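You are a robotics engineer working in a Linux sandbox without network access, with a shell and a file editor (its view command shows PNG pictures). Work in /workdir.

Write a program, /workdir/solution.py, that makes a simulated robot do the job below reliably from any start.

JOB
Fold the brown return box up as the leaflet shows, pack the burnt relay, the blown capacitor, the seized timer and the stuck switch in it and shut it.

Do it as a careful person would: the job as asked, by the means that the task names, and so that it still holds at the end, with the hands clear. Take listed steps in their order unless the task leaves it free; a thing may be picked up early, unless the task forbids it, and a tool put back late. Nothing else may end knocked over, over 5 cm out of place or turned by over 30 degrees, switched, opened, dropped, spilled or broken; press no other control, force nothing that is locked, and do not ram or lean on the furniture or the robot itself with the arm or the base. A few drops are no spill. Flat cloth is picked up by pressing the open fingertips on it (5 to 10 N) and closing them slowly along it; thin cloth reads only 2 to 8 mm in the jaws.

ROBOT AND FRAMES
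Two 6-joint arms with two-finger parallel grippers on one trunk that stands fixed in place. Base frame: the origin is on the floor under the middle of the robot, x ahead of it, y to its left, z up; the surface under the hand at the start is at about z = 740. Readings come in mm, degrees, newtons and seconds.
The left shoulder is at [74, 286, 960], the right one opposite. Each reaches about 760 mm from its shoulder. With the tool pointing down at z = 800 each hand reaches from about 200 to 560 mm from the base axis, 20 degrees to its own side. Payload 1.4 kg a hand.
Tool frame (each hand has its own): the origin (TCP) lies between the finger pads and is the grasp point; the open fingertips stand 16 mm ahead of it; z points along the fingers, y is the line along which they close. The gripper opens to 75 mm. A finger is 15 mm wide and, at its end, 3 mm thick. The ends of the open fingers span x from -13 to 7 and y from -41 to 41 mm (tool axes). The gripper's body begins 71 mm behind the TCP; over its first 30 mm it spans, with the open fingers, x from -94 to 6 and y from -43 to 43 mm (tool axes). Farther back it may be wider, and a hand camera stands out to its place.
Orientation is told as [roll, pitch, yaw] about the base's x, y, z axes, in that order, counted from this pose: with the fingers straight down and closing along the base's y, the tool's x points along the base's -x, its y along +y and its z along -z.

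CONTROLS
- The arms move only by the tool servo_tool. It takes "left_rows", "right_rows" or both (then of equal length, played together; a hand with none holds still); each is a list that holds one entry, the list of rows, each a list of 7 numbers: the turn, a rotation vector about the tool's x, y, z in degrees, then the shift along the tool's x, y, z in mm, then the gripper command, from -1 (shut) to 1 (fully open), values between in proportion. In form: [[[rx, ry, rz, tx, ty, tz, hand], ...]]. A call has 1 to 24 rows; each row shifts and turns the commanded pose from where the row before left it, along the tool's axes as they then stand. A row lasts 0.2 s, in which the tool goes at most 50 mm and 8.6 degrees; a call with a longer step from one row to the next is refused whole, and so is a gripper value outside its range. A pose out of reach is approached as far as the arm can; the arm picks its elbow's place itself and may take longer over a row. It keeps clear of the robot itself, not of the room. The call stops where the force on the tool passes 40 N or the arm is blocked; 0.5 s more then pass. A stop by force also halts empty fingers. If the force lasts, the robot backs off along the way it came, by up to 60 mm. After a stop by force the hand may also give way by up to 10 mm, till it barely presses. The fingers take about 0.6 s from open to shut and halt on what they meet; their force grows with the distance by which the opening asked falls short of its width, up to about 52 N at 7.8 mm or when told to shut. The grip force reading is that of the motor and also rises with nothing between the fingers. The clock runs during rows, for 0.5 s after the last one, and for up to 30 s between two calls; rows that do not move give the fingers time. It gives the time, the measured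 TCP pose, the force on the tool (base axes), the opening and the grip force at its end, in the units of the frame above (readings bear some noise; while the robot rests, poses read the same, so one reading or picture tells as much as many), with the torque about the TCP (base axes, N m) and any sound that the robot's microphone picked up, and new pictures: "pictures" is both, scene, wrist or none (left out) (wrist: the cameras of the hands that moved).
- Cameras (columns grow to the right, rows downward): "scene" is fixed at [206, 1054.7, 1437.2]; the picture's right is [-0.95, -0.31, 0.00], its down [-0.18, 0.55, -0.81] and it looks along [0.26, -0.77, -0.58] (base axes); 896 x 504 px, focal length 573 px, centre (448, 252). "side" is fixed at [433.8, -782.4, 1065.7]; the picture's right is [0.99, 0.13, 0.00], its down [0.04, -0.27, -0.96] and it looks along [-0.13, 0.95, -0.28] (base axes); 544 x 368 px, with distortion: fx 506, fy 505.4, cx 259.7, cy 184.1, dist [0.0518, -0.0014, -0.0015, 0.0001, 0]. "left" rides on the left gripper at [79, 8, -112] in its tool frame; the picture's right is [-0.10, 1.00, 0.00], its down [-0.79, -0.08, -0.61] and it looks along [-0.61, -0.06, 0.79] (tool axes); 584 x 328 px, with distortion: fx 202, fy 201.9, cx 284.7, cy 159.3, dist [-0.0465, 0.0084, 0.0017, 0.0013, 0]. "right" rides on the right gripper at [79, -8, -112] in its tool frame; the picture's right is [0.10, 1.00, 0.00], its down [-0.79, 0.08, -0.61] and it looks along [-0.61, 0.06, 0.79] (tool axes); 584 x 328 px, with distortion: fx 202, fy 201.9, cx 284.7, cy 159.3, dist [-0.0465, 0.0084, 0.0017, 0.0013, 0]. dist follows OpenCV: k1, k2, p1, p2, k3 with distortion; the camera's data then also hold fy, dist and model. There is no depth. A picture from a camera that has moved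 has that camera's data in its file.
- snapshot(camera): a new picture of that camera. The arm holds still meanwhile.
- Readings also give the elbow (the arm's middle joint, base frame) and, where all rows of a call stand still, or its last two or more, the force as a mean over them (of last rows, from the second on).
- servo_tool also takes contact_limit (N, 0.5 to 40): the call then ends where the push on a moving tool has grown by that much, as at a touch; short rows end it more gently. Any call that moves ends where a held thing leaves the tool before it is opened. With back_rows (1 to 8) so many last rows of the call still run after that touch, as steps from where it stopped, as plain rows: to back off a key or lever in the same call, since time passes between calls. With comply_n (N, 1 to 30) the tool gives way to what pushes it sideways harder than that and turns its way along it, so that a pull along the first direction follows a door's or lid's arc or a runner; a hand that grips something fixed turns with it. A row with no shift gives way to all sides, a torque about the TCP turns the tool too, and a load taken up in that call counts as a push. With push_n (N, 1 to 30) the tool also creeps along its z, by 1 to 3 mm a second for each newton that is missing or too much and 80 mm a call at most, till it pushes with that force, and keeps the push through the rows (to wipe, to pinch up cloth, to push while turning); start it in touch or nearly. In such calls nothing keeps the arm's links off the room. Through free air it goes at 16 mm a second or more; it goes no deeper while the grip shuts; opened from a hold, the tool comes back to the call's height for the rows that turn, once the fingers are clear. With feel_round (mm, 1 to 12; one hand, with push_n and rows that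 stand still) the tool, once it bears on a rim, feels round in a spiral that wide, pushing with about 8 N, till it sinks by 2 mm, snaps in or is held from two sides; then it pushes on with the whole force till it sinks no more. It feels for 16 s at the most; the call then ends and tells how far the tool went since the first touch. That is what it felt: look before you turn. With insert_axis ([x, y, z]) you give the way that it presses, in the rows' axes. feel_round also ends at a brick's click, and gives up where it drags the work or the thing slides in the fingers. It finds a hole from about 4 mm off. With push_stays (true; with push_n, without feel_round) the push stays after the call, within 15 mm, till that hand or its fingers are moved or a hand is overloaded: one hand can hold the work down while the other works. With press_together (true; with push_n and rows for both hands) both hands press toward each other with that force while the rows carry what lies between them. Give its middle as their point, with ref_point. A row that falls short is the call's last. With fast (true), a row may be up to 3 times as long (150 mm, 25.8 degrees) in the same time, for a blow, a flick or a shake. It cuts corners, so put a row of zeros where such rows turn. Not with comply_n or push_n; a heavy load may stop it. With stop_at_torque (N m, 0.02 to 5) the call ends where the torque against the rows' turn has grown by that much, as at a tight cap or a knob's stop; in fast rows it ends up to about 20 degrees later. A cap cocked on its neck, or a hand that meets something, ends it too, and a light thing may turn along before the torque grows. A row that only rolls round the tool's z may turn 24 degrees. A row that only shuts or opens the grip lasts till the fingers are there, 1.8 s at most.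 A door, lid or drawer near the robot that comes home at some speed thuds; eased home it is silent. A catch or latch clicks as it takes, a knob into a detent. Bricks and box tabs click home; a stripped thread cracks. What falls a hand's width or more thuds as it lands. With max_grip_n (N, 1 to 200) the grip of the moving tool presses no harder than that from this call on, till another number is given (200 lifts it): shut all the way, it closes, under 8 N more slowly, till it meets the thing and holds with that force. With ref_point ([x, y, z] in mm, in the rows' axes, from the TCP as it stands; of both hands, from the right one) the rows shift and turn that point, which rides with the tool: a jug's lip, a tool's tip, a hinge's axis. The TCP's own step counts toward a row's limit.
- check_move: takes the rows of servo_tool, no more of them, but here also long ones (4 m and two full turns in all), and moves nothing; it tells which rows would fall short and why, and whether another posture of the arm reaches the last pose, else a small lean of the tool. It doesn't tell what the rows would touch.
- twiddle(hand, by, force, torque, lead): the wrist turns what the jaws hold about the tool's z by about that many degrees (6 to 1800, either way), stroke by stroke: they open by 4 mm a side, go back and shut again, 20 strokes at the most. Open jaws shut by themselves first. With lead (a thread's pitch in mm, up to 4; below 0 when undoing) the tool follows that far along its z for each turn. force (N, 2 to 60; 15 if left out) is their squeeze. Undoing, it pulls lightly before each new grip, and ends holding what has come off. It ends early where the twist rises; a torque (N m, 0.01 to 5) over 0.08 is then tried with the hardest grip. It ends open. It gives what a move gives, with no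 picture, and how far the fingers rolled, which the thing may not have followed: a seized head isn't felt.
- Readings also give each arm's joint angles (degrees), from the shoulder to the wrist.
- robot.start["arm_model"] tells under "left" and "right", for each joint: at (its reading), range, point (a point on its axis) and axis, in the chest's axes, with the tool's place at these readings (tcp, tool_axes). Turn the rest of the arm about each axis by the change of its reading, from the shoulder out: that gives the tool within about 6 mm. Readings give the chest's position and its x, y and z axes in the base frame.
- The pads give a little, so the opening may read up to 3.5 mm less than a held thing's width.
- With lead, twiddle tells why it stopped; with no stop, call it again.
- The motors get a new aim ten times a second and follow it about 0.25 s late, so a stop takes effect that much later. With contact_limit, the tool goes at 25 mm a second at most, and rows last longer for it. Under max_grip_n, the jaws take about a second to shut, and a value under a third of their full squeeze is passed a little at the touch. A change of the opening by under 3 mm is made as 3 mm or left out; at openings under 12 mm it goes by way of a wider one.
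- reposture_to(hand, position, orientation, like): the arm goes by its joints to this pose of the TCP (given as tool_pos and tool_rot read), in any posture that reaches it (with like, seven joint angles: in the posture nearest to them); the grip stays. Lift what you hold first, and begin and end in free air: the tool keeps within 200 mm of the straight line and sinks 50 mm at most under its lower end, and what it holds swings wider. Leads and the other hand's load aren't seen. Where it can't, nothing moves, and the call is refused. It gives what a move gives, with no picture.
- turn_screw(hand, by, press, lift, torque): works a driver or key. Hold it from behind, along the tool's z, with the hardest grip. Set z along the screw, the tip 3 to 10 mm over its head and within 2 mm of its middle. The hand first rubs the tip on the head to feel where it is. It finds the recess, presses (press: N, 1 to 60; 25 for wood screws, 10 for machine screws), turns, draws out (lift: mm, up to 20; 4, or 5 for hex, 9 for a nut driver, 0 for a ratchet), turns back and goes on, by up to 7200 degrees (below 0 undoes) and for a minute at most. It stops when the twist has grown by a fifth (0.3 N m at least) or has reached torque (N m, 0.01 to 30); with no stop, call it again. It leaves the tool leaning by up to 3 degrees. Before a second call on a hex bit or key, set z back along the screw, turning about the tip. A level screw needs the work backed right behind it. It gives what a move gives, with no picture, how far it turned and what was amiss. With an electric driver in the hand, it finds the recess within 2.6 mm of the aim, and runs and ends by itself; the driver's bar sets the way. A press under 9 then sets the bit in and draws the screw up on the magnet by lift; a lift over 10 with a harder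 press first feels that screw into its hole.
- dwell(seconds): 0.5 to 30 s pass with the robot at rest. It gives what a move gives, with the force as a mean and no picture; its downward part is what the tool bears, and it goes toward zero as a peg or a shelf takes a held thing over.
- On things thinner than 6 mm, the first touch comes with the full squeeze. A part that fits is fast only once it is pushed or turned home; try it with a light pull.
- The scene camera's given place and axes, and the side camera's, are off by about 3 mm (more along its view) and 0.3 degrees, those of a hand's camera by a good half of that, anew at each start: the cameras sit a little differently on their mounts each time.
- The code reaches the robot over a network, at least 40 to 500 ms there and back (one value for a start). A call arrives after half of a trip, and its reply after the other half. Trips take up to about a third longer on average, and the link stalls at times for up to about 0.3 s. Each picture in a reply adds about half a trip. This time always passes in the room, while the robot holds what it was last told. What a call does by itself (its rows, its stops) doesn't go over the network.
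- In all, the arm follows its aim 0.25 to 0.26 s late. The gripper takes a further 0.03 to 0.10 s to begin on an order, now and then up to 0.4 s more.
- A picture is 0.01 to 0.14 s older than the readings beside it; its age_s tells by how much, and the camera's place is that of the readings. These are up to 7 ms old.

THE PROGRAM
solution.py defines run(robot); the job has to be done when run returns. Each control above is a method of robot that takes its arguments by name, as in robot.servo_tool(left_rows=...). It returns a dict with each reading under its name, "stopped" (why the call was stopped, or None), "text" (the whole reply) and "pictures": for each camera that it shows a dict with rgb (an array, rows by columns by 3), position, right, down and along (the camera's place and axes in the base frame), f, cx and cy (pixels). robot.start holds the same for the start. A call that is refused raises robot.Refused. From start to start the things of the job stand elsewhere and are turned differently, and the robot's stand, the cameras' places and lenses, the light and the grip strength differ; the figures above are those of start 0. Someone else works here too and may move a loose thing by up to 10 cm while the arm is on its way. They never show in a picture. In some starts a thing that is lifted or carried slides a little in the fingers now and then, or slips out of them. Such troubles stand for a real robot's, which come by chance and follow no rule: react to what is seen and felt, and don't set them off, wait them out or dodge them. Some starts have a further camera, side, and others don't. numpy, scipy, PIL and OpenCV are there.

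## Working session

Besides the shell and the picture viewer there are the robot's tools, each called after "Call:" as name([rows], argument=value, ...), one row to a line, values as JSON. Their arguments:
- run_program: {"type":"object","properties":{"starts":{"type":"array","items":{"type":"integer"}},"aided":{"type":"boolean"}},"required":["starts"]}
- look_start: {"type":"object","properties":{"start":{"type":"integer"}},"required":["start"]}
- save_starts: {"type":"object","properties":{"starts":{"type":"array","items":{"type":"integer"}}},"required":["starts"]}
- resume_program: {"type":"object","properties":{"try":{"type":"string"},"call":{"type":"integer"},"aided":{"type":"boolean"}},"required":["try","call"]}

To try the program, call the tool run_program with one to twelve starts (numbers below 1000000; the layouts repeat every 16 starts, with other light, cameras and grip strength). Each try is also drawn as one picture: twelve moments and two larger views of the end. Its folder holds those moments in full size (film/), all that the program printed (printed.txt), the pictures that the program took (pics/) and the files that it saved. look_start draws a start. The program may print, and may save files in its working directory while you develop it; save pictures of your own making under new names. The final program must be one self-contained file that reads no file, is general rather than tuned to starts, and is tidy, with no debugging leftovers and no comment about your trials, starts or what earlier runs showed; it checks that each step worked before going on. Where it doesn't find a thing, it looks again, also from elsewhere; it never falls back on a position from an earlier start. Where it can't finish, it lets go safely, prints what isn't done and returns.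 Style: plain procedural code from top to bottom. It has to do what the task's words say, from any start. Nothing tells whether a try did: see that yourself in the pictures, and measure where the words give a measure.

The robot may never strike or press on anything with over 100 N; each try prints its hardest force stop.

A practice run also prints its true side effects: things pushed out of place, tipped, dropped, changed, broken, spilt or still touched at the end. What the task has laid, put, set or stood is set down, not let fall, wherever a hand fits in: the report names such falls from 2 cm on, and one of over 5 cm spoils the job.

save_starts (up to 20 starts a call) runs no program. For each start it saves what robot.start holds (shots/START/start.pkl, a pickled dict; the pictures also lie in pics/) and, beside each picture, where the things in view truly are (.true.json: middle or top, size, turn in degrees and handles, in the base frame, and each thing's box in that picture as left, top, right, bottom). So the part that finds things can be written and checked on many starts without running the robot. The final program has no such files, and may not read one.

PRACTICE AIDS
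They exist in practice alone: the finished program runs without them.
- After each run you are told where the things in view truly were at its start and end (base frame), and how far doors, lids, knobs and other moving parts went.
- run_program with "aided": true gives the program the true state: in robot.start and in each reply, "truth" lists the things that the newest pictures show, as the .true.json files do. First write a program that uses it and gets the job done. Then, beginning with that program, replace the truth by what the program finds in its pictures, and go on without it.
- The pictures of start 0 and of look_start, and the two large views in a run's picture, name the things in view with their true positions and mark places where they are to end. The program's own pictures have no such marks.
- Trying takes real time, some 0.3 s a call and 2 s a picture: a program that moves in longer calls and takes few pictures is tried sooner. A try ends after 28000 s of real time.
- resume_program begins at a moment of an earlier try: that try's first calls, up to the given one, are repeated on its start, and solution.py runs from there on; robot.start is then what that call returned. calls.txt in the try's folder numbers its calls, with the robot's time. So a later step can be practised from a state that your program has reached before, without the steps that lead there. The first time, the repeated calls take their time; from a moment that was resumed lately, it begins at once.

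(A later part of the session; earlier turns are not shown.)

```bash
cd /workdir/runs; for d in 0{12..29}_start8; do echo "$d $(grep -c . $d/printed.txt) $(sed -n '/^def run/,$p' $d/solution.py | tr -s ' \n' ' ' | cut -c1-420)"; done | cut -c1-330 | tail -12; echo; cut -c1-170 030_start8/printed.txt | head -34
```

```text
018_start8 18 def run(robot): init(robot); snap(); frame() g=B(-91.5,40,26); Rg=across('left',g,S.U) K=Hinge(B(0,-81.7,1.5),-S.V); R=across('right',K.c,K.out,40) go(left=(g+35*UP,Rg,jaw(40)),right=(K.at(0,125)+15*UP,R,-1),clear=830); mv('left',[(g,)],step=12) mv('left',[(g,None,-1,1)],max_grip_n=25); mv('left',[(g+35*UP,)],step=
019_start8 19 def run(robot): init(robot); snap(); frame() g=B(-91.5,40,26); Rg=across('left',g,S.U) K=Hinge(B(0,-81.7,1.5),-S.V); R=across('right',K.c,K.out,50) go(left=(g+35*UP,Rg,jaw(40)),right=(K.at(0,130)+15*UP,R,-1),clear=830); mv('left',[(g,)],step=12) mv('left',[(g,None,-1,1)],max_grip_n=25); mv('left',[(g+40*UP,)],step=
020_start8 32 def run(robot): init(robot); snap(); frame() g=B(-91.5,40,26); Rg=across('left',g,S.U) K=Hinge(B(0,-81.7,1.5),-S.V); R=across('right',K.c,K.out,50) go(left=(g+35*UP,Rg,jaw(40)),right=(K.at(0,130)+15*UP,R,-1),clear=830); mv('left',[(g,)],step=12) mv('left',[(g,None,-1,1)],max_grip_n=25); mv('left',[(g+40*UP,)],step=
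021_start8 26 def run(robot): init(robot); snap(); frame(); h='right' print([k for k in robot.start]) go(left=(HOME['left'],ori(0))) R=across(h,S.o,S.U); p=B(0,-77,55) go(right=(p+15*UP,R,-1),clear=820); settle(h,p+15*UP) for F in (5,12,20,30): mv(h,[(p,),push(h,p,R,-F*UP)] if F==5 else [push(h,p,R,-F*UP)],step=5,pictures='wrist
022_start8 12 def run(robot): init(robot); snap(); frame(); h='right' R=across(h,S.o,S.V); p=B(30,-78,10) go(right=(p+60*UP,R,jaw(35)),clear=830); mv(h,[(p,)],step=10); settle(h,p) for op in (14,10,7,4,30): mv(h,[(ctip(h),None,jaw(op),1),(ctip(h),None,None,5)],pictures='wrist'); fine('op %d'%op) q=B(-55,-76,54); Q=ori(S.yaw-90,4
023_start8 16 def run(robot): init(robot); snap(); frame(); h='right' R=across(h,S.o,S.V); p=B(30,-78,10) go(right=(p+60*UP,R,jaw(35)),clear=830); mv(h,[(p,)],step=10); settle(h,p) for op in (14,10,7,4,30): mv(h,[(ctip(h),None,jaw(op),1),(ctip(h),None,None,5)],pictures='wrist'); fine('op %d'%op) q=B(-55,-76,54); Q=ori(S.yaw-90,4
024_start8 60 def run(robot): init(robot); print(robot.start['text'][-600:]); snap(); frame(); h='right' R=across(h,S.o,S.V); p=B(40,-78,10) go(right=(p+60*UP,R,jaw(35)),clear=830); mv(h,[(p,)],step=10); settle(h,p) q=B(-60,-75,54); Q=ori(S.yaw-90,45,-S.V) go(left=(q+15*UP,Q,-1),clear=830); settle('left',q+15*UP) for F in (15,25
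025_start8 12 def run(robot): init(robot); snap(); frame(); h='right' R=across(h,S.o,S.U); p=B(0,-76,54) go(right=(p+15*UP,R,jaw(40)),clear=830); settle(h,p+15*UP); e=ctip(h)-tip(h); e[2]=0 mv(h,[(p+e,)],step=6,pictures='wrist'); sh('touch') for F in (8,15,22,29,36): mv(h,[push(h,p+e,R,-F*UP)],step=4,pictures='wrist'); sh('press
026_start8 17 def run(robot): init(robot); snap(); frame(); h='right' R=across(h,S.o,S.V); p=B(0,-78,24) go(right=(p+45*UP,R,jaw(35)),clear=830) for N in (8,13,20): mv(h,[(p,None,jaw(30))],step=10); settle(h,p); e=ctip(h)-tip(h); e[2]=0 mv(h,[(ctip(h),None,-1,1)],pictures='wrist',max_grip_n=N); fine('pinch %d'%N) for F in (10,20
027_start8 8 def run(robot): init(robot); snap(); frame(); h='right' print([t for t in S.r['truth'] if 'inner' in t['name'] or 'top' in t['name']]) R=across(h,S.o,S.U); p=B(0,-76,54) go(right=(p+15*UP,R,jaw(40)),clear=830); settle(h,p+15*UP); e=ctip(h)-tip(h); e[2]=0 mv(h,[(p+e,)],step=6,pictures='wrist'); sh('touch') for F in (
028_start8 20 def run(robot): init(robot); go(right=((400,-200,850),ori(0),-1),pictures='scene'); frame() K=Hinge(B(0,283.7,1.5),S.V); h,o='left','right' w,path=hold(o,B(0,175,3),S.V,side=4*S.V); go(**{o:w},clear=830); mv(o,path,step=10); sh('hold') for k in range(3): if lift(h,K,40.3): break overfold(h,K,40.3,100) mv(o,[(B(0,17
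029_start8 22 def run(robot): init(robot); snap(); frame() for h,s,N in (('right',1,12),('left',-1,17)): K=Hinge(B(s*86.7,215,1.5),s*S.U); o=other(h) w,path=hold(o,B(-s*30,205,3),s*S.U,side=5*s*S.U); go(**{o:w},clear=820); mv(o,path,step=10); sh('hold',o) for k in range(3): if lift(h,K,42.3,N): break overfold(h,K,42.3,105) mv(o,

4 hold l [-42.6 164.4   1.8] e [25.1 43.9 96.2] F [-5.4 -0.2 24.1] o0 RBe=74 LBe=87 RS=90 LS=90 IW=89 box [0. 0. 2.] 0.0 0
   route: out of reach right [ 529.4 -156.   790. ] 5.5523938925267755
   ! 597.4 ["right hand out of reach, approached as far as the arm can: row 11 (row 11: the arm can't take that pose from this posture; short by 8.0 mm and 0.0 degrees)"]
   ! 599.2 ["right hand out of reach, approached as far as the arm can: row 6 (row 6: the arm can't take that pose from this posture; short by 8.0 mm and 0.0 degrees)"]
7 engaged z0=766.8 r [ 54.8 183.1  18.2] e [  2.   -5.2 -10.7] F [-1.   4.5 -0.3] o75 RBe=74 LBe=87 RS=90 LS=90 IW=89 box [0. 0. 2.] 0.0 0
   ! 603.4 ['right hand out of reach, approached as far as the arm can: row 2 (row 2: the arm would meet the other arm; short by 15.0 mm and 1.0 degrees)']
8 lifted r [ 17.8 175.7  29.6] e [0. 0. 0.] F [4.7 0.2 0.9] o75 RBe=74 LBe=87 RS=90 LS=90 IW=89 box [0. 0. 2.] 0.0 0
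   polar 177.72146393436662 68.93150334207961 -31.887348691765293
   ! 606.3 ["right hand out of reach, approached as far as the arm can: row 11 (row 11: the arm can't take that pose from this posture; short by 7.0 mm and 1.0 degrees)"]
9 rest r [102.6 183.   52.7] e [0. 0. 0.] F [ 0.7 -2.8 -0.5] o75 RBe=74 LBe=87 RS=90 LS=90 IW=89 box [0. 0. 2.] 0.0 0
12 peak r [ 43.1 190.9  42.1] e [1.8 2.5 5. ] F [0.6 1.3 0.2] o0 RBe=74 LBe=87 RS=90 LS=90 IW=89 box [0. 0. 2.] 0.0 0
   polar (np.float64(137.0669441687401), np.float64(59.54498176367425))
13 free r [137.3 196.1  50.8] e [ 1.5  1.1 -3.8] F [-0.9  6.9 -0.5] o0 RBe=74 LBe=87 RS=90 LS=90 IW=89 box [0. 0. 2.] 0.0 0
   ! 618.6 ["left hand out of reach, approached as far as the arm can: row 3 (row 3: the arm can't take that pose from this posture; short by 9.0 mm and 0.0 degrees)"]
14 done l [-44.8 157.2  -1.9] e [0. 0. 0.] F [-1.2 -0.5  9.6] o0 RBe=74 LBe=87 RS=90 LS=90 IW=89 box [0. 0. 2.] 0.0 0
16 hold r [ 42.2 164.2  -0.8] e [-30.3  42.8  86.7] F [ 4.8 -2.1 24. ] o0 RBe=74 LBe=87 RS=90 LS=90 IW=89 box [0. 0. 2.] 0.0 0
   route: out of reach left [544.1 125.6 790. ] 25.778512373701158
   ! 625.3 ["left hand out of reach, approached as far as the arm can: row 3 (row 3: the arm can't take that pose from this posture; short by 22.0 mm and 0.0 degrees)"]
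   ! 626.3 ["left hand out of reach, approached as far as the arm can: row 2 (row 2: the arm can't take that pose from this posture; short by 8.0 mm and 0.0 degrees)"]
19 engaged z0=746.1 l [-50.2 167.4   6.6] e [-26.    2.   -6.8] F [0.9 0.6 1.3] o75 RBe=74 LBe=87 RS=90 LS=90 IW=89 box [0. 0. 2.] 0.0 0
   ! 632.0 ['left hand out of reach, approached as far as the arm can: row 2 (row 2: the arm would meet the other arm; short by 33.0 mm and 3.0 degrees)']
20 lifted l [-20.5 165.2   7.3] e [0. 0. 0.] F [-4.2  0.5  2.4] o74 RBe=74 LBe=87 RS=90 LS=90 IW=89 box [0. 0. 2.] 0.0 0
   polar 178.95186530100165 66.2211990226707 -36.45292462628438
   ! 634.9 ["left hand out of reach, approached as far as the arm can: row 11 (row 11: the arm can't take that pose from this posture; short by 11.0 mm and 1.0 degrees)"]
21 rest l [-97.7 174.6  27.5] e [0. 0. 0.] F [-1.3 -2.9  0.3] o75 RBe=74 LBe=87 RS=90 LS=90 IW=89 box [0. 0. 2.] 0.0 0
   route: out of reach left [544.2 126.7 790. ] 1.7098438396260462
24 peak l [-44.2 177.8  29.3] e [-3.5 -3.  -5.8] F [-0.2  3.4 -1.6] o0 RBe=74 LBe=87 RS=90 LS=90 IW=89 box [0. 0. 2.] 0.0 0
   polar (np.float64(146.7914543892163), np.float64(50.835723552777964))
   ! 644.9 ["left hand out of reach, approached as far as the arm can: row 3 (row 3: the arm can't take that pose from this posture; short by 9.0 mm and 1.0 degrees)"]
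25 free l [-58.7 180.5  29. ] e [0. 0. 0.] F [ 1.1  4.  -1.4] o0 RBe=74 LBe=87 RS=90 LS=90 IW=89 box [0. 0. 2.] 0.0 0
   ! 646.6 ["right hand out of reach, approached as far as the arm can: row 5 (row 5: the arm can't take that pose from this posture; short by 7.0 mm and 0.0 degrees)"]
26 done r [ 38.7 172.9  15.1] e [0. 0. 0.] F [ 1.8 -2.   1.3] o0 RBe=74 LBe=87 RS=90 LS=90 IW=89 box [ 0.1 -2.   2. ] 0.0 0
```

```bash
cd /workdir/runs; cut -c1-190 046_start8/printed.txt; cut -c1-150 045_start8/printed.txt | head -48
```

```text
2 2/747 start r [  1.1 207.1  92.6] e [0. 0. 0.] F [ 0.6 -1.2 -0.7] o0 RBe=74 LBe=87 RS=89 LS=90 WT=87 LID=6 LW=97 RW=97 FL=100 box [0. 0. 1.] 0.0 0
   pitched left 0
9 49/759 pushed r [78.9 61.5 28.8] e [-2.1  5.5  3.8] F [-2.   3.9 -1.3] o50 RBe=122 LBe=87 RS=89 LS=90 FW=89 WT=87 IW=92 LID=6 RW=97 box [0. 0. 1.] 0.0 0
10 64/762 pinched r [85.1 53.5 29.3] e [-3.9  7.5  4.3] F [-1.8  2.7  0.1] o6 RBe=172 LBe=87 RS=91 LS=90 FW=89 WT=87 IW=92 LID=6 RW=97 box [0. 0. 1.] 0.0 0
11 79/764 free r [79.3 98.5 72. ] e [-1.7  0.5  2. ] F [ 1.2  0.3 -0.6] o50 RBe=88 LBe=87 RS=91 LS=90 FW=89 WT=87 IW=92 LID=6 RW=97 box [0. 0. 1.] 0.0 0
grip 2.3 24.4
[ 377. -173.  740.] 86.0
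grip 2.0 48.4
27 212/795 kinked r [-96.   77.8  58.2] e [ -4.7 -17.2  30.9] F [-1.5 -3.4  9. ] o2 RBe=88 LBe=88 RS=91 LS=91 FW=89 WT=87 IW=92 BW=55 LID=7 LW=97 box [-3.1 29.9 70. ] -3.0 55
29 237/799 rest r [-91.1  11.8  71.4] e [0.4 1.8 0.1] F [ 0.1  0.3 -1.7] o30 RBe=88 LBe=87 RS=91 LS=91 FW=89 WT=87 IW=92 BW=17 LID=7 LW=97 box [-3.7 -4.3  1. ] -3.0 0
   pitched right 0
35 288/811 under l [  3.9 247.4  58.1] e [3.9 1.1 8.6] F [0.1 0.6 0. ] o0 RBe=88 RS=91 LS=91 FW=89 WT=89 IW=90 LID=9 LW=97 RW=97 FL=100 box [ 1.2 -1.9  2. ] 0.0 0
36 309/815 up l [  0.5  74.2 177.5] e [0.5 5.  7.6] F [-4.6  2.4  0.1] o0 RS=91 LS=91 FW=89 WT=89 IW=90 BW=72 LID=25 LW=97 RW=97 FL=100 box [ 1.2 -1.9  7. ] 0.0 4
37 327/818 wall l [ 2.7 71.5 78.5] e [2.7 8.  8. ] F [-3.3  4.2  2. ] o0 RBe=90 LBe=90 RS=91 LS=91 FW=89 WT=89 IW=90 BW=90 LID=18 RW=97 box [ 1.4 -2.9  6. ] 0.0 3
40 349/821 rest l [  2.3 151.5 113.9] e [ 2.3 -0.   3.4] F [ 0.5  0.2 -0.2] o0 RS=91 LS=91 FW=89 WT=89 IW=90 BW=47 LID=13 LW=97 RW=97 FL=100 box [  1.6 -12.9   1. ] -2.0 0
[[-0.1 -1.   0.1]
 [-0.8  0.2  0.6]
 [-0.6  0.  -0.8]]
43 397/830 90 l [  0.9  62.5 112.5] e [0.9 5.  8.3] F [-2.2  1.4  0. ] o0 RBe=90 LBe=90 FW=89 WT=89 IW=90 BW=89 LID=18 LW=97 RW=97 FL=100 box [ 2.1 -6.8  2. ] -2.0 0
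43 397/830 stop r [ -2.1 -93.7  31.1] e [2.8 0.5 4.5] F [ 0.5 -1.5  1.1] o75 RBe=90 LBe=90 FW=89 WT=89 IW=90 BW=89 LID=18 LW=97 RW=97 FL=100 box [ 2.1 -6.8  2. ] -2.0 0
44 405/831 25 l [ -0.   55.1 112.4] e [4.  4.5 9.4] F [-3.9  2.2  0.7] o0 RBe=90 LBe=90 FW=89 WT=89 IW=90 BW=90 LID=22 LW=97 RW=97 FL=100 box [ 2.1 -6.8  1. ] -2.0 0
45 414/832 45 l [ -0.7  41.7 103.4] e [ 4.3  5.4 15.3] F [-0.3  2.9  1.1] o0 RBe=90 LBe=90 FW=89 WT=89 IW=90 BW=90 LID=37 LW=97 RW=97 FL=100 box [ 2.1 -6.8  1. ] -2.0 0
46 423/833 60 l [-1.2 31.2 93.7] e [ 4.5  3.  19.2] F [0.5 1.3 1.6] o0 RBe=90 LBe=90 FW=89 WT=89 IW=90 BW=90 LID=52 LW=97 RW=97 FL=100 box [ 2.1 -6.8  1. ] -2.0 0
47 431/834 72 l [-1.3 24.6 83.1] e [ 4.7  0.9 20.2] F [-1.3  1.5  1.9] o0 RBe=90 LBe=90 FW=89 WT=89 IW=90 BW=90 LID=64 LW=97 RW=97 FL=100 box [ 2.1 -6.8  1. ] -2.0 0
48 439/835 82 l [-1.7 20.7 73.8] e [ 4.5 -0.9 20.6] F [-1.8  1.1  2.7] o0 RBe=90 LBe=90 FW=89 WT=89 IW=90 BW=90 LID=74 LW=97 RW=97 FL=100 box [ 2.1 -6.8  1. ] -2.0 0
49 447/836 90 l [-1.6 18.9 65.8] e [ 4.8 -1.9 20.3] F [-3.6  2.9  2.4] o0 RBe=90 LBe=90 FW=89 WT=89 IW=90 BW=90 LID=82 LW=97 RW=97 FL=100 box [ 2.1 -6.8  1. ] -2.0 0
50 460/838 press l [-2.9 21.2 53. ] e [ 23.4 -24.7  64.7] F [-0.5  1.8  9.6] o0 RBe=90 LBe=90 LS=91 FW=89 WT=89 IW=90 BW=90 LID=92 LW=97 FL=100 box [ 2.1 -6.8  1. ] -2.0 0
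   pitched right 0
57 513/848 press2 r [ -1. -61.  43.] e [ 9.4 20.  25.6] F [ 0.9 -0.2 12. ] o0 RBe=90 LBe=90 LS=91 FW=89 WT=89 IW=90 BW=90 LID=92 LW=97 FL=100 box [ 2.1 -6.8  1. ] -2.0 0
58 529/851 left off l [ -1.   42.7 121.9] e [-1.   1.2  1.4] F [ 3.2 -1.4 -0.8] o0 RS=91 LS=91 FW=89 WT=89 IW=90 BW=90 LID=92 LW=97 RW=97 FL=101 box [ 2.1 -6.8  1. ] -2.0 0
59 538/852 off r [  0.5 -55.   55.1] e [0.5 0.  2.1] F [ 1.5 -0.2  0. ] o0 RS=91 LS=91 FW=89 WT=89 IW=90 BW=87 LID=91 LW=97 RW=97 FL=100 box [ 1.9 -5.8  1. ] -2.0 0
60 544/853 off r [  0.7 -54.4  66.4] e [0.7 0.6 1.4] F [ 0.9  0.  -0.6] o0 LBe=90 LS=91 FW=89 WT=89 IW=90 BW=87 LID=87 LW=97 RW=97 FL=100 box [ 1.9 -5.8  2. ] -2.0 0
61 552/855 off r [  0.5 -53.7 114. ] e [0.5 1.3 1. ] F [-0.3  0.2 -1.2] o0 RBe=89 LBe=89 FW=89 WT=89 IW=90 BW=85 LID=71 LW=97 RW=97 FL=100 box [ 2.2 -7.7  2. ] -2.0 0
2 2/683 start r [ 27.1 180.  116.7] e [0. 0. 0.] F [ 0.5 -0.9 -0.8] o0 RBe=74 LBe=87 RS=89 LS=90 WT=87 LID=6 FL=100 box [0. 0. 1.] 0.0 0
   pitched right 0
   pitched left 16
5 18/687 under r [119.7 209.2   2.1] e [-0.6  2.7  5.9] F [-0.1  1.6  0.3] o0 RBe=74 LBe=87 RS=89 LS=90 IW=92 LID=6 FL=100 box [-1.8 -2.2  1. ] 1.0 0
9 44/692 held l [ -6.2 204.1   3.4] e [38.  50.6 71. ] F [ 0.7  1.3 13.4] o0 RBe=74 LBe=87 RS=89 LS=90 IW=92 LID=4 RW=11 FL=100 box [-1.8 -2.2 10. ] 1
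   a=8 d=35.4 T=5.5 N=2.7 =92 LID=4 RW=15 FL=100
   a=29 d=33.9 T=7.0 N=2.9 =92 LID=4 RW=32 FL=100
   a=80 d=35.3 T=4.8 N=-1.1 =92 LID=4 RW=79 FL=100
   a=106 d=37.3 T=5.6 N=-0.1 92 LID=4 RW=104 FL=100
   a=126 d=37.0 T=4.2 N=0.3 92 LID=4 RW=124 FL=100
   a=137 d=37.0 T=2.8 N=1.1 92 LID=4 RW=137 FL=100
   a=142 d=36.2 T=4.2 N=0.4 92 LID=4 RW=140 FL=100
   a=151 d=35.1 T=3.9 N=1.8 92 LID=4 RW=150 FL=100
   a=151 d=34.9 T=3.4 N=1.3 92 LID=4 RW=150 FL=100
   a=151 d=34.8 T=3.7 N=1.4 92 LID=4 RW=150 FL=100
   a=151 d=34.6 T=3.9 N=1.3 92 LID=4 RW=151 FL=100
   a=151 d=34.7 T=3.1 N=1.4 92 LID=4 RW=151 FL=100
   a=150 d=34.0 T=2.0 N=2.8 92 LID=4 RW=152 FL=100
   a=152 d=34.7 T=2.0 N=1.2 92 LID=4 RW=153 FL=100
   a=152 d=34.9 T=3.6 N=1.9 92 LID=4 RW=153 FL=100
   a=155 d=34.8 T=2.8 N=0.4 92 LID=4 RW=155 FL=100
   a=154 d=34.4 T=2.3 N=1.1 92 LID=4 RW=155 FL=100
   a=153 d=35.3 T=2.8 N=0.8 92 LID=4 RW=154 FL=100
28 143/709 peak r [ 58.7 211.    5.4] e [-25.   19.5  46.5] F [-0.8  1.3  8.9] o0 RBe=74 LBe=87 RS=89 LS=90 IW=92 LID=4 RW=172 FL=100 box [ 0.  0. 10.
31 175/715 done r [104.2 210.  112. ] e [-1.1  0.   0.3] F [-0.2  0.6 -0.1] o0 RBe=74 LBe=87 RS=89 LS=90 WT=87 LID=6 RW=97 FL=100 box [0. 0. 1.] 0.0 0
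   pitched left -8
   pitched right -8
34 192/719 under l [-119.4  214.9    6.8] e [-3.7  6.9 13.9] F [-0.5 -0.1  0.8] o0 RBe=74 LBe=87 RS=89 LS=90 IW=92 LID=6 RW=97 FL=100 box [ 1.1 -0.9  
38 219/724 held r [  6.6 203.8   2. ] e [-38.6  37.   63. ] F [ 0.9 -2.8 11.9] o0 RBe=74 LBe=87 RS=89 LS=90 IW=92 LID=4 LW=13 RW=97 FL=100 box [ 1.1 -
   a=22 d=38.4 T=4.2 N=0.9 D=4 LW=24 RW=97 FL=100
   a=35 d=38.0 T=6.1 N=0.6 D=4 LW=35 RW=97 FL=100
   a=75 d=38.6 T=3.4 N=-1.8 D=4 LW=76 RW=97 FL=100
   a=82 d=33.4 T=5.0 N=1.0 D=4 LW=84 RW=97 FL=100
   a=97 d=34.3 T=3.5 N=-0.0 D=4 LW=97 RW=97 FL=100
   a=99 d=32.7 T=4.0 N=1.1 =4 LW=100 RW=97 FL=100
   a=107 d=31.3 T=4.8 N=0.5 =4 LW=108 RW=97 FL=100
   a=110 d=25.9 T=4.1 N=1.6 =4 LW=112 RW=97 FL=100
   a=110 d=25.8 T=6.3 N=1.2 =4 LW=112 RW=97 FL=100
   a=120 d=26.1 T=5.9 N=1.3 =4 LW=122 RW=97 FL=100
   a=126 d=24.8 T=6.2 N=1.4 =4 LW=130 RW=97 FL=100
   a=139 d=25.2 T=4.0 N=1.8 =4 LW=146 RW=97 FL=100
   a=141 d=24.4 T=6.0 N=0.2 =4 LW=147 RW=97 FL=100
   a=146 d=24.2 T=5.9 N=0.6 =4 LW=153 RW=97 FL=100
   a=149 d=24.1 T=5.6 N=1.2 =4 LW=157 RW=97 FL=100
   a=150 d=24.2 T=4.7 N=1.4 =4 LW=158 RW=97 FL=100
   a=150 d=24.3 T=5.2 N=1.1 =4 LW=158 RW=97 FL=100
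   a=155 d=24.0 T=5.4 N=0.0 =4 LW=165 RW=97 FL=100
57 323/741 peak l [-65.2 211.1   7.3] e [21.1 28.4 53. ] F [-0.2  3.3  8.4] o0 RBe=74 LBe=87 RS=89 LS=90 IW=92 LID=4 LW=172 RW=97 FL=100 box [ 0.  0. 
```

```bash
cd /workdir/runs; grep -l "tilt(h" 0*/solution.py | tr '\n' ' '; for d in 033 034 035; do echo "## $d"; sed -n '/^def run/,$p' ${d}_start8/solution.py | cut -c1-220; cut -c1-150 ${d}_start8/printed.txt | head -24; done
```

```text
035_start8/solution.py 036_start8/solution.py 037_start8/solution.py 038_start8/solution.py 039_start8/solution.py 040_start8/solution.py 042_start8/solution.py 043_start8/solution.py 044_start8/solution.py 045_start8/solution.py 046_start8/solution.py ## 033
def run(robot):
    init(robot); snap(); frame()
    h,s,o='left',-1,'right'; L=42.3
    K=Hinge(B(s*86.7,192,1.5),s*S.U)
    w,path=hold(o,B(-s*50,165,3),s*S.U,F=28,side=6*s*S.U); go(**{o:w},clear=820); mv(o,path,step=10); sh('hold',o)
    for N,lean,op in ((20,10,30),(14,10,30)):
        R=across(h,K.at(0,L),K.out,lean); ref=gap(h,np.sign(R[:,1]@K.out),op); p=K.at(0,L+12)
        go(**{h:(p+20*UP,R,jaw(op)),h[0]+'ref':ref},clear=790)
        mv(h,[(p,),push(h,p,R,-3*UP,ref)],ref,step=8); z0=tip(h,ref)[2]; dz=(z0-K.c[2])*UP; e=K.at(0,L+2)+dz
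        mv(h,[push(h,e,R,-3*K.out-3*UP,ref),push(h,e,R,-N*K.out-4*UP,ref)],ref,step=10,pictures='wrist'); sh('engaged z0=%.1f'%z0,h,ref)
        e=tip(h,ref)
        for z in (-1,1,2.5,4,5.5,7):
            mv(h,[push(h,e,R,-N*K.out+z*UP,ref)],ref,pictures='wrist'); a=now('LW'); d=tip(h,ref)-e
            print(N,z,'LW',a,'edge rise',None if a is None else round(L*cs(a)[1],1),'tip in/up',round(-d@K.out,1),round(d[2],1),'F',np.array(S.r[h+'_force'])@K.out,S.r[h+'_force'][2])
            if -d@K.out>12: break
        mv(h,[(e+10*UP+5*K.out,R),(p+50*UP+10*K.out,R)],ref,step=15,pictures='wrist'); print('rest',now('LW'))
   pitched right 0
4 hold r [ 47.7 163.3  -0.9] e [-41.5  44.7  86.1] F [ 5.  -0.8 24.7] o0 RBe=74 LBe=87 RS=91 LS=90 IW=89 RW=7 box [0. 0. 2.] 0.0 0
7 engaged z0=741.8 l [-115.5  191.6    3.3] e [-106.5   11.1  -14.7] F [-17.2  -2.6   1.7] o31 RBe=74 LBe=87 RS=91 LS=90 IW=89 RW=7 box [0. 0. 2.] -1.
20 -1 LW 0.1 edge rise 0.1 tip in/up 88.5 19.9 F 0.8622457863399875 1.8
rest 0.1
12 engaged z0=741.1 l [-111.   190.5    2.6] e [-65.5   4.6  -2.7] F [-12.1  -6.8   2.8] o31 RBe=74 LBe=87 RS=91 LS=90 IW=89 RW=7 box [-0.2  3.   2. ]
14 -1 LW 3.1 edge rise 2.3 tip in/up 2.0 3.7 F 12.083062583130284 -0.2
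14 1 LW 5.1 edge rise 3.8 tip in/up 2.4 4.6 F 14.675361869762245 0.1
14 2.5 LW 7.0 edge rise 5.2 tip in/up 2.7 6.2 F 15.410632283600389 -0.3
14 4 LW 1.5 edge rise 1.1 tip in/up 90.6 36.7 F -4.075377689294664 1.0
rest 1.5
## 034
def run(robot):
    init(robot); snap(); frame()
    h,s,o='left',-1,'right'; L=42.3
    K=Hinge(B(s*86.7,202,1.5),s*S.U)
    w,path=hold(o,B(-s*50,165,3),s*S.U,F=28,side=6*s*S.U); go(**{o:w},clear=820); mv(o,path,step=10); sh('hold',o)
    for N,lean,op in ((10,18,60),):
        R=across(h,K.at(0,L),K.out,lean); ref=gap(h,np.sign(R[:,1]@K.out),op); p=K.at(0,L+12)
        go(**{h:(p+20*UP,R,jaw(op)),h[0]+'ref':ref},clear=790)
        mv(h,[(p,),push(h,p,R,-3*UP,ref)],ref,step=8); z0=tip(h,ref)[2]; dz=(z0-K.c[2])*UP; e=K.at(0,L+2)+dz
        mv(h,[push(h,e,R,-3*K.out-3*UP,ref),push(h,e,R,-N*K.out-4*UP,ref)],ref,step=10,pictures='wrist'); sh('engaged z0=%.1f'%z0,h,ref)
        e=tip(h,ref)
        for z in (-1,1,2.5,4,5.5,7,9,11):
            mv(h,[push(h,e,R,-N*K.out+z*UP,ref)],ref,pictures='wrist'); a=now('LW'); d=tip(h,ref)-e
            print(N,z,'LW',a,'edge rise',None if a is None else round(L*cs(a)[1],1),'tip in/up',round(-d@K.out,1),round(d[2],1),'F',np.array(S.r[h+'_force'])@K.out,S.r[h+'_force'][2])
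            if -d@K.out>12: break
        mv(h,[(e+10*UP+5*K.out,R),(p+50*UP+10*K.out,R)],ref,step=15,pictures='wrist'); print('rest',now('LW'))
   pitched right 0
4 hold r [ 47.9 163.2  -0.9] e [-41.3  44.7  86.1] F [ 5.2  0.6 24.2] o0 RBe=74 LBe=87 RS=91 LS=90 IW=89 RW=7 box [0. 0. 2.] 0.0 0
7 engaged z0=742.3 l [-122.5  199.3    3.3] e [-50.9   3.9   2.7] F [-9.9 -5.6  2.4] o60 RBe=74 LBe=87 RS=91 LS=90 IW=89 RW=7 box [0. 0. 2.] 0.0 0
10 -1 LW 0.1 edge rise 0.1 tip in/up 1.2 1.2 F 8.624369302308754 0.5
10 1 LW 4.0 edge rise 3.0 tip in/up 1.0 3.2 F 10.573495310732346 -1.0
10 2.5 LW 2.1 edge rise 1.6 tip in/up 66.4 26.6 F -1.9198096991635258 -0.3
rest 2.1
## 035
def run(robot):
    init(robot); snap(); frame()
    for h,s in (('right',1),('left',-1)):
        o=other(h); K=Hinge(B(-s*91.5,40,1.5),s*S.U)
        w,path=hold(o,B(-s*118,40,3),s*S.U,F=20,lean=35,side=3*s*S.U); go(**{o:w},clear=820); mv(o,path,step=10); sh('hold',o)
        tilt(h,K,232,pics='both')
        unhold(o,w); snap(); sh('done',o); frame()
   pitched left 0
4 hold l [-117.4   38.6    3.1] e [27.9 26.6 67. ] F [-3.8 -0.2 22. ] o0  box [0. 0. 2.] 0.0 0
7 engaged z0=739.3 r [134.4  40.6   0. ] e [25.8  1.1  4.9] F [ 5.4 -1.   3.8] o70  box [0. 0. 2.] 0.0 0
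8 lifted r [131.   40.7  35.9] e [36.3 -2.  -9.8] F [ 6.6 -0.3 -1. ] o70 RS=2 LS=8 BW=2 box [-1. -0. 14.] 0.0 8
   polar 9.3 225.5 225.9
9 lifted r [116.6  39.7  89.1] e [37.1 -1.3 -7.1] F [ 6.2 -3.6  0.1] o70 RS=5 LS=21 BW=6 LW=2 box [-6.  -0.1 35. ] 0.0 21
   polar 23.3 226.6 225.9
10 lifted r [ 62.   41.6 137.2] e [5.6 1.1 2.9] F [ 0.8 -2.7 -0.9] o70  box [1. 0. 2.] 0.0 0
   polar 41.9 206.4 225.9
11 rest r [163.9  37.7  38.1] e [ 3.5 -2.3 -2.2] F [-0.8 -0.   0.1] o70  box [1. 0. 2.] 0.0 0
13 done l [-117.4   36.2   82.3] e [ 0.6 -3.8 -5.7] F [-0.1 -0.4 -0.9] o0 LS=4 box [1. 0. 2.] 0.0 0
   pitched right 0
15 hold r [122.8  37.7  -0.9] e [-24.2  26.3  61.8] F [ 1.5  1.  20.2] o0 LS=4 box [0. 0. 2.] 0.0 0
18 engaged z0=741.4 l [-136.4   39.8    1.9] e [-28.    1.1   5.4] F [-6.9 -1.9  5.7] o71 LS=4 box [0. 0. 2.] 0.0 0
19 lifted l [-133.5   40.    32.9] e [-36.8  -1.9 -14.7] F [-5.8 -0.7 -0.5] o71 RS=6 LS=9 BW=2 box [ 0.  0. 11.] 0.0 6
   polar 8.0 227.2 227.9
20 lifted l [-118.6   39.5   88.2] e [-37.4  -1.  -10.5] F [-6.8 -4.1  0.4] o71 RS=19 LS=13 BW=5 RW=2 box [ 5.   0.1 33. ] 0.0 20
   polar 22.4 227.3 227.9
21 lifted l [-92.1  39.6 135.6] e [-34.3  -0.6  -1.7] F [-5.6 -2.5  0.9] o70 RS=33 LS=13 BW=10 RW=4 box [15.  -0.7 53. ] 0.0 34
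   polar 36.2 227.4 227.9
22 rest l [-161.1   36.5   31.8] e [-0.8 -3.5 -8.5] F [ 0.1 -0.2 -0.8] o70 RS=2 LS=6 RW=2 box [0. 0. 5.] 0.0 2
24 done r [122.1  37.2  85.5] e [ 4.1 -2.8 -2.5] F [ 0.2 -1.1 -0.9] o0 RS=9 LS=6 box [-1. -0.  2.] -1.0 0
```

```bash
cd /workdir/runs; cut -c1-150 020_start8/printed.txt | tail -28; echo; sed -n '/^def run/,$p' 026_start8/solution.py | cut -c1-220;  cut -c1-150 026_start8/printed.txt; cut -c1-150 027_start8/printed.txt
```

```text
12 up r [  -0.4 -113.3   84. ] e [ 0.5 -8.  -3.5] F [ 0.4 -1.5 -1.2] o0 RFe=87 LFe=86 RBe=74 LBe=88 RS=88 LS=86 FW=63 WT=8 IW=7 box [-1.1  0.9  1. ] 0
13 open r [  -4.  -100.8   66.8] e [-2.8 -6.6 -2.2] F [ 0.7 -1.2 -0.6] o56 RFe=89 LFe=89 RBe=74 LBe=88 RS=88 LS=86 FW=85 WT=6 IW=6 box [-1.1  0.9  1. 
14 backed r [ -1.7 -70.8  58.6] e [  1.4 -11.3   1.5] F [-0.6 -4.1  0.9] o56 RFe=90 LFe=91 RBe=74 LBe=88 RS=88 LS=86 FW=91 WT=31 IW=13 box [-1.1  0.9 
15 turn r [ -1.5 -57.9  48.4] e [ 0.2 -6.3  5.4] F [ 0.3 -2.8  2.5] o50 RFe=90 LFe=94 RBe=74 LBe=88 RS=88 LS=87 FW=91 WT=68 IW=12 box [-1.1  0.9  1. ]
16 level r [ -1.7 -55.2  38. ] e [-3.7 -6.9 11.2] F [-0.9 -3.1  4.4] o44 RFe=90 LFe=93 RBe=74 LBe=88 RS=90 LS=90 FW=90 WT=95 IW=12 box [-1.1  0.9  1. 
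17 down r [ -1.9 -57.6  18.9] e [ 2.6  6.2 14.2] F [-0.5 -0.3  4.8] o44 RFe=90 LFe=92 RBe=74 LBe=88 RS=90 LS=90 FW=90 WT=98 IW=34 box [-1.1  0.9  1. ]
18 down r [ -1.6 -61.9   2.5] e [ 6.4 12.  11.6] F [1.  2.3 3.3] o39 RFe=90 LFe=90 RBe=74 LBe=88 RS=90 LS=90 FW=90 WT=98 IW=45 box [-1.1  0.9  1. ] 0.
1.8
   ! 406.4 ['stopped in row 2 (right hand): the held thing left the tool; the commanded pose is now the measured one']
19 down r [ -3.2 -64.    2.7] e [0. 0. 0.] F [ 0.4 -0.3 -0.6] o31 RFe=90 LFe=90 RBe=74 LBe=88 RS=90 LS=90 FW=90 WT=97 IW=57 box [-1.  -0.1  2. ] 0.0 0
5.5
   ! 408.1 ['stopped in row 3 (right hand): the held thing left the tool; the commanded pose is now the measured one']
20 down r [ -1.9 -71.9   2.2] e [0. 0. 0.] F [0.8 0.9 0.7] o26 RFe=90 LFe=90 RBe=74 LBe=88 RS=90 LS=90 FW=89 WT=80 IW=86 box [-0.1  1.   1. ] -1.0 0
0.2
21 pinch r [ -3.5 -72.7   6.8] e [-3.5  1.  -5.2] F [ 0.2  0.1 -1.6] o22 RFe=90 LFe=90 RBe=74 LBe=88 RS=90 LS=90 FW=89 WT=83 IW=82 box [ 0.2 -2.   3. 
5.4
   ! 411.5 ['stopped in row 3 (right hand): the held thing left the tool; the commanded pose is now the measured one']
22 pinch r [ -2.9 -76.7   9.4] e [0. 0. 0.] F [-2.4 -0.7 -0.7] o18 RFe=90 LFe=90 RBe=74 LBe=88 RS=90 LS=90 FW=90 WT=70 IW=108 box [ 1.2 -1.9  2. ] -1.
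0.0
23 pinch r [ -2.  -78.3   9.4] e [-2.  -0.6 -2.6] F [ 0.3 -0.6 -1.3] o15 RFe=90 LFe=90 RBe=74 LBe=88 RS=90 LS=90 FW=90 WT=70 IW=108 box [ 1.2 -1.9  2.
0.0
24 pinch r [ -1.6 -79.4  10.3] e [-1.6  0.8 -1.7] F [1.2 0.4 0.4] o9 RFe=90 LFe=90 RBe=74 LBe=88 RS=90 LS=90 FW=90 WT=73 IW=107 box [ 1.3 -2.9  2. ] -
4.8
25 pinch r [ -2.3 -81.5  10. ] e [-2.3  1.7 -2. ] F [1.8 0.7 0.3] o9 RFe=90 LFe=90 RBe=74 LBe=88 RS=90 LS=90 FW=90 WT=73 IW=108 box [ 1.3 -3.9  2. ] -
38.5
26 let go r [ -2.  -80.5  16.6] e [-2.  -1.8 -3.4] F [ 0.3 -0.5 -0.3] o30 RFe=90 LFe=90 RBe=74 LBe=88 RS=90 LS=90 FW=90 WT=70 IW=108 box [ 1.4 -4.9  2
27 let go r [ -2.1 -80.1  86.2] e [-2.1 -1.4 -3.8] F [-2.  -1.3 -1.1] o66 RFe=90 LFe=90 RBe=74 LBe=88 RS=90 LS=90 FW=90 WT=70 IW=108 box [ 1.4 -4.9  2
28 done r [ -1.6 -80.2  86.4] e [-1.6 -1.5 -3.6] F [-0.7  0.9 -1.8] o66 RFe=90 LFe=90 RBe=74 LBe=88 RS=90 LS=90 FW=90 WT=70 IW=108 box [ 1.4 -4.9  2. 

def run(robot):
    init(robot); snap(); frame(); h='right'
    R=across(h,S.o,S.V); p=B(0,-78,24)
    go(right=(p+45*UP,R,jaw(35)),clear=830)
    for N in (8,13,20):
        mv(h,[(p,None,jaw(30))],step=10); settle(h,p); e=ctip(h)-tip(h); e[2]=0
        mv(h,[(ctip(h),None,-1,1)],pictures='wrist',max_grip_n=N); fine('pinch %d'%N)
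        for F in (10,20,30):
            mv(h,[push(h,p+e-F*0.3*UP,R,-F*UP)],step=4,pictures='wrist'); fine(F)
        mv(h,[(tip(h)+e,)],step=10)
        mv(h,[(ctip(h),None,jaw(30),1)],pictures='wrist'); fine('open')
    mv(h,[(p+60*UP,)],pictures='both'); fine('free')
7 pinch 8 [90.0, 69.5, 110.6] 9.0 18.6 z22.2 [-1.5, -0.7, 0.0]
8 10 [90.0, 69.6, 110.4] 9.0 19.0 z21.0 [0.1, 0.1, 7.6]
9 20 [89.9, 73.0, 107.2] 9.0 18.9 z19.6 [0.8, 0.4, 18.0]
   ! 452.9 ['heard: click, click']
10 30 [90.0, 80.3, 100.1] 9.3 20.0 z16.4 [-0.4, 0.7, 27.1]
12 open [89.5, 79.9, 99.1] 30.2 0.0 z25.6 [0.4, -0.9, 0.7]
16 pinch 13 [90.5, 79.8, 100.6] 10.1 9.9 z22.2 [-0.4, 0.0, 0.6]
17 10 [90.1, 79.8, 100.7] 9.0 31.3 z20.9 [2.6, 0.6, 9.3]
18 20 [90.0, 79.8, 100.7] 9.0 31.2 z19.4 [-0.1, 0.9, 19.6]
19 30 [90.0, 79.8, 100.7] 9.0 30.8 z17.0 [0.2, -0.4, 28.6]
21 open [89.5, 79.4, 99.6] 29.9 0.1 z21.4 [-0.3, -0.8, 0.0]
25 pinch 20 [90.5, 79.6, 100.8] 9.3 29.4 z22.6 [0.1, -0.7, 1.6]
26 10 [89.9, 79.6, 100.9] 9.0 26.0 z20.0 [2.1, 1.3, 8.5]
27 20 [89.9, 79.6, 100.9] 9.0 26.6 z18.6 [0.6, 0.8, 19.1]
28 30 [90.0, 79.6, 100.9] 9.0 26.0 z16.7 [1.0, 0.3, 29.1]
30 open [89.5, 79.2, 99.8] 29.9 0.1 z25.3 [-2.5, -1.1, 0.7]
31 free [89.5, 79.2, 99.8] 29.9 0.0 z85.0 [-0.9, -0.9, -0.3]
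[{'name': 'brown return box wall top', 'centre': [399.0, -193.0, 791.0], 'moves': 'turns', 'axis': [-0.98, 0.19, 0.0], 'pivot': [398.0, -196.0, 790.0]
6 touch r [  1.3 -74.8  59. ] e [2.9 1.1 5. ] F [ 0.5 -0.5  0. ] o40 RBe=74 LBe=87 RS=90 LS=90 FW=90 WT=79 IW=100 box [0. 0. 2.] 0.0 0
7 15 [89.6, 79.2, 99.8] 39.7 0.1 z50.3 [-0.3, -0.4, 11.4] [([414.0, -116.0, 742.0], 0)]
8 25 [89.5, 87.7, 91.5] 39.7 0.0 z48.3 [1.7, -0.9, 20.0] [([414.0, -116.0, 742.0], 0)]
9 36 [90.0, 90.0, 89.2] 39.7 0.0 z43.7 [0.2, 0.0, 28.9] [([414.0, -116.0, 742.0], 0)]
10 free [89.4, 90.0, 89.2] 40.0 0.1 z93.3 [-0.3, -0.5, -0.8] [([414.0, -116.0, 742.0], 0)]
   route: out of reach right [ 406.4 -155.3  850. ] 58.03136966878475
   ! 503.7 ['right hand out of reach, approached as far as the arm can: row 18 (row 18: joint 4 at its end (1 is at the shoulder); short by 14.0 mm an
```

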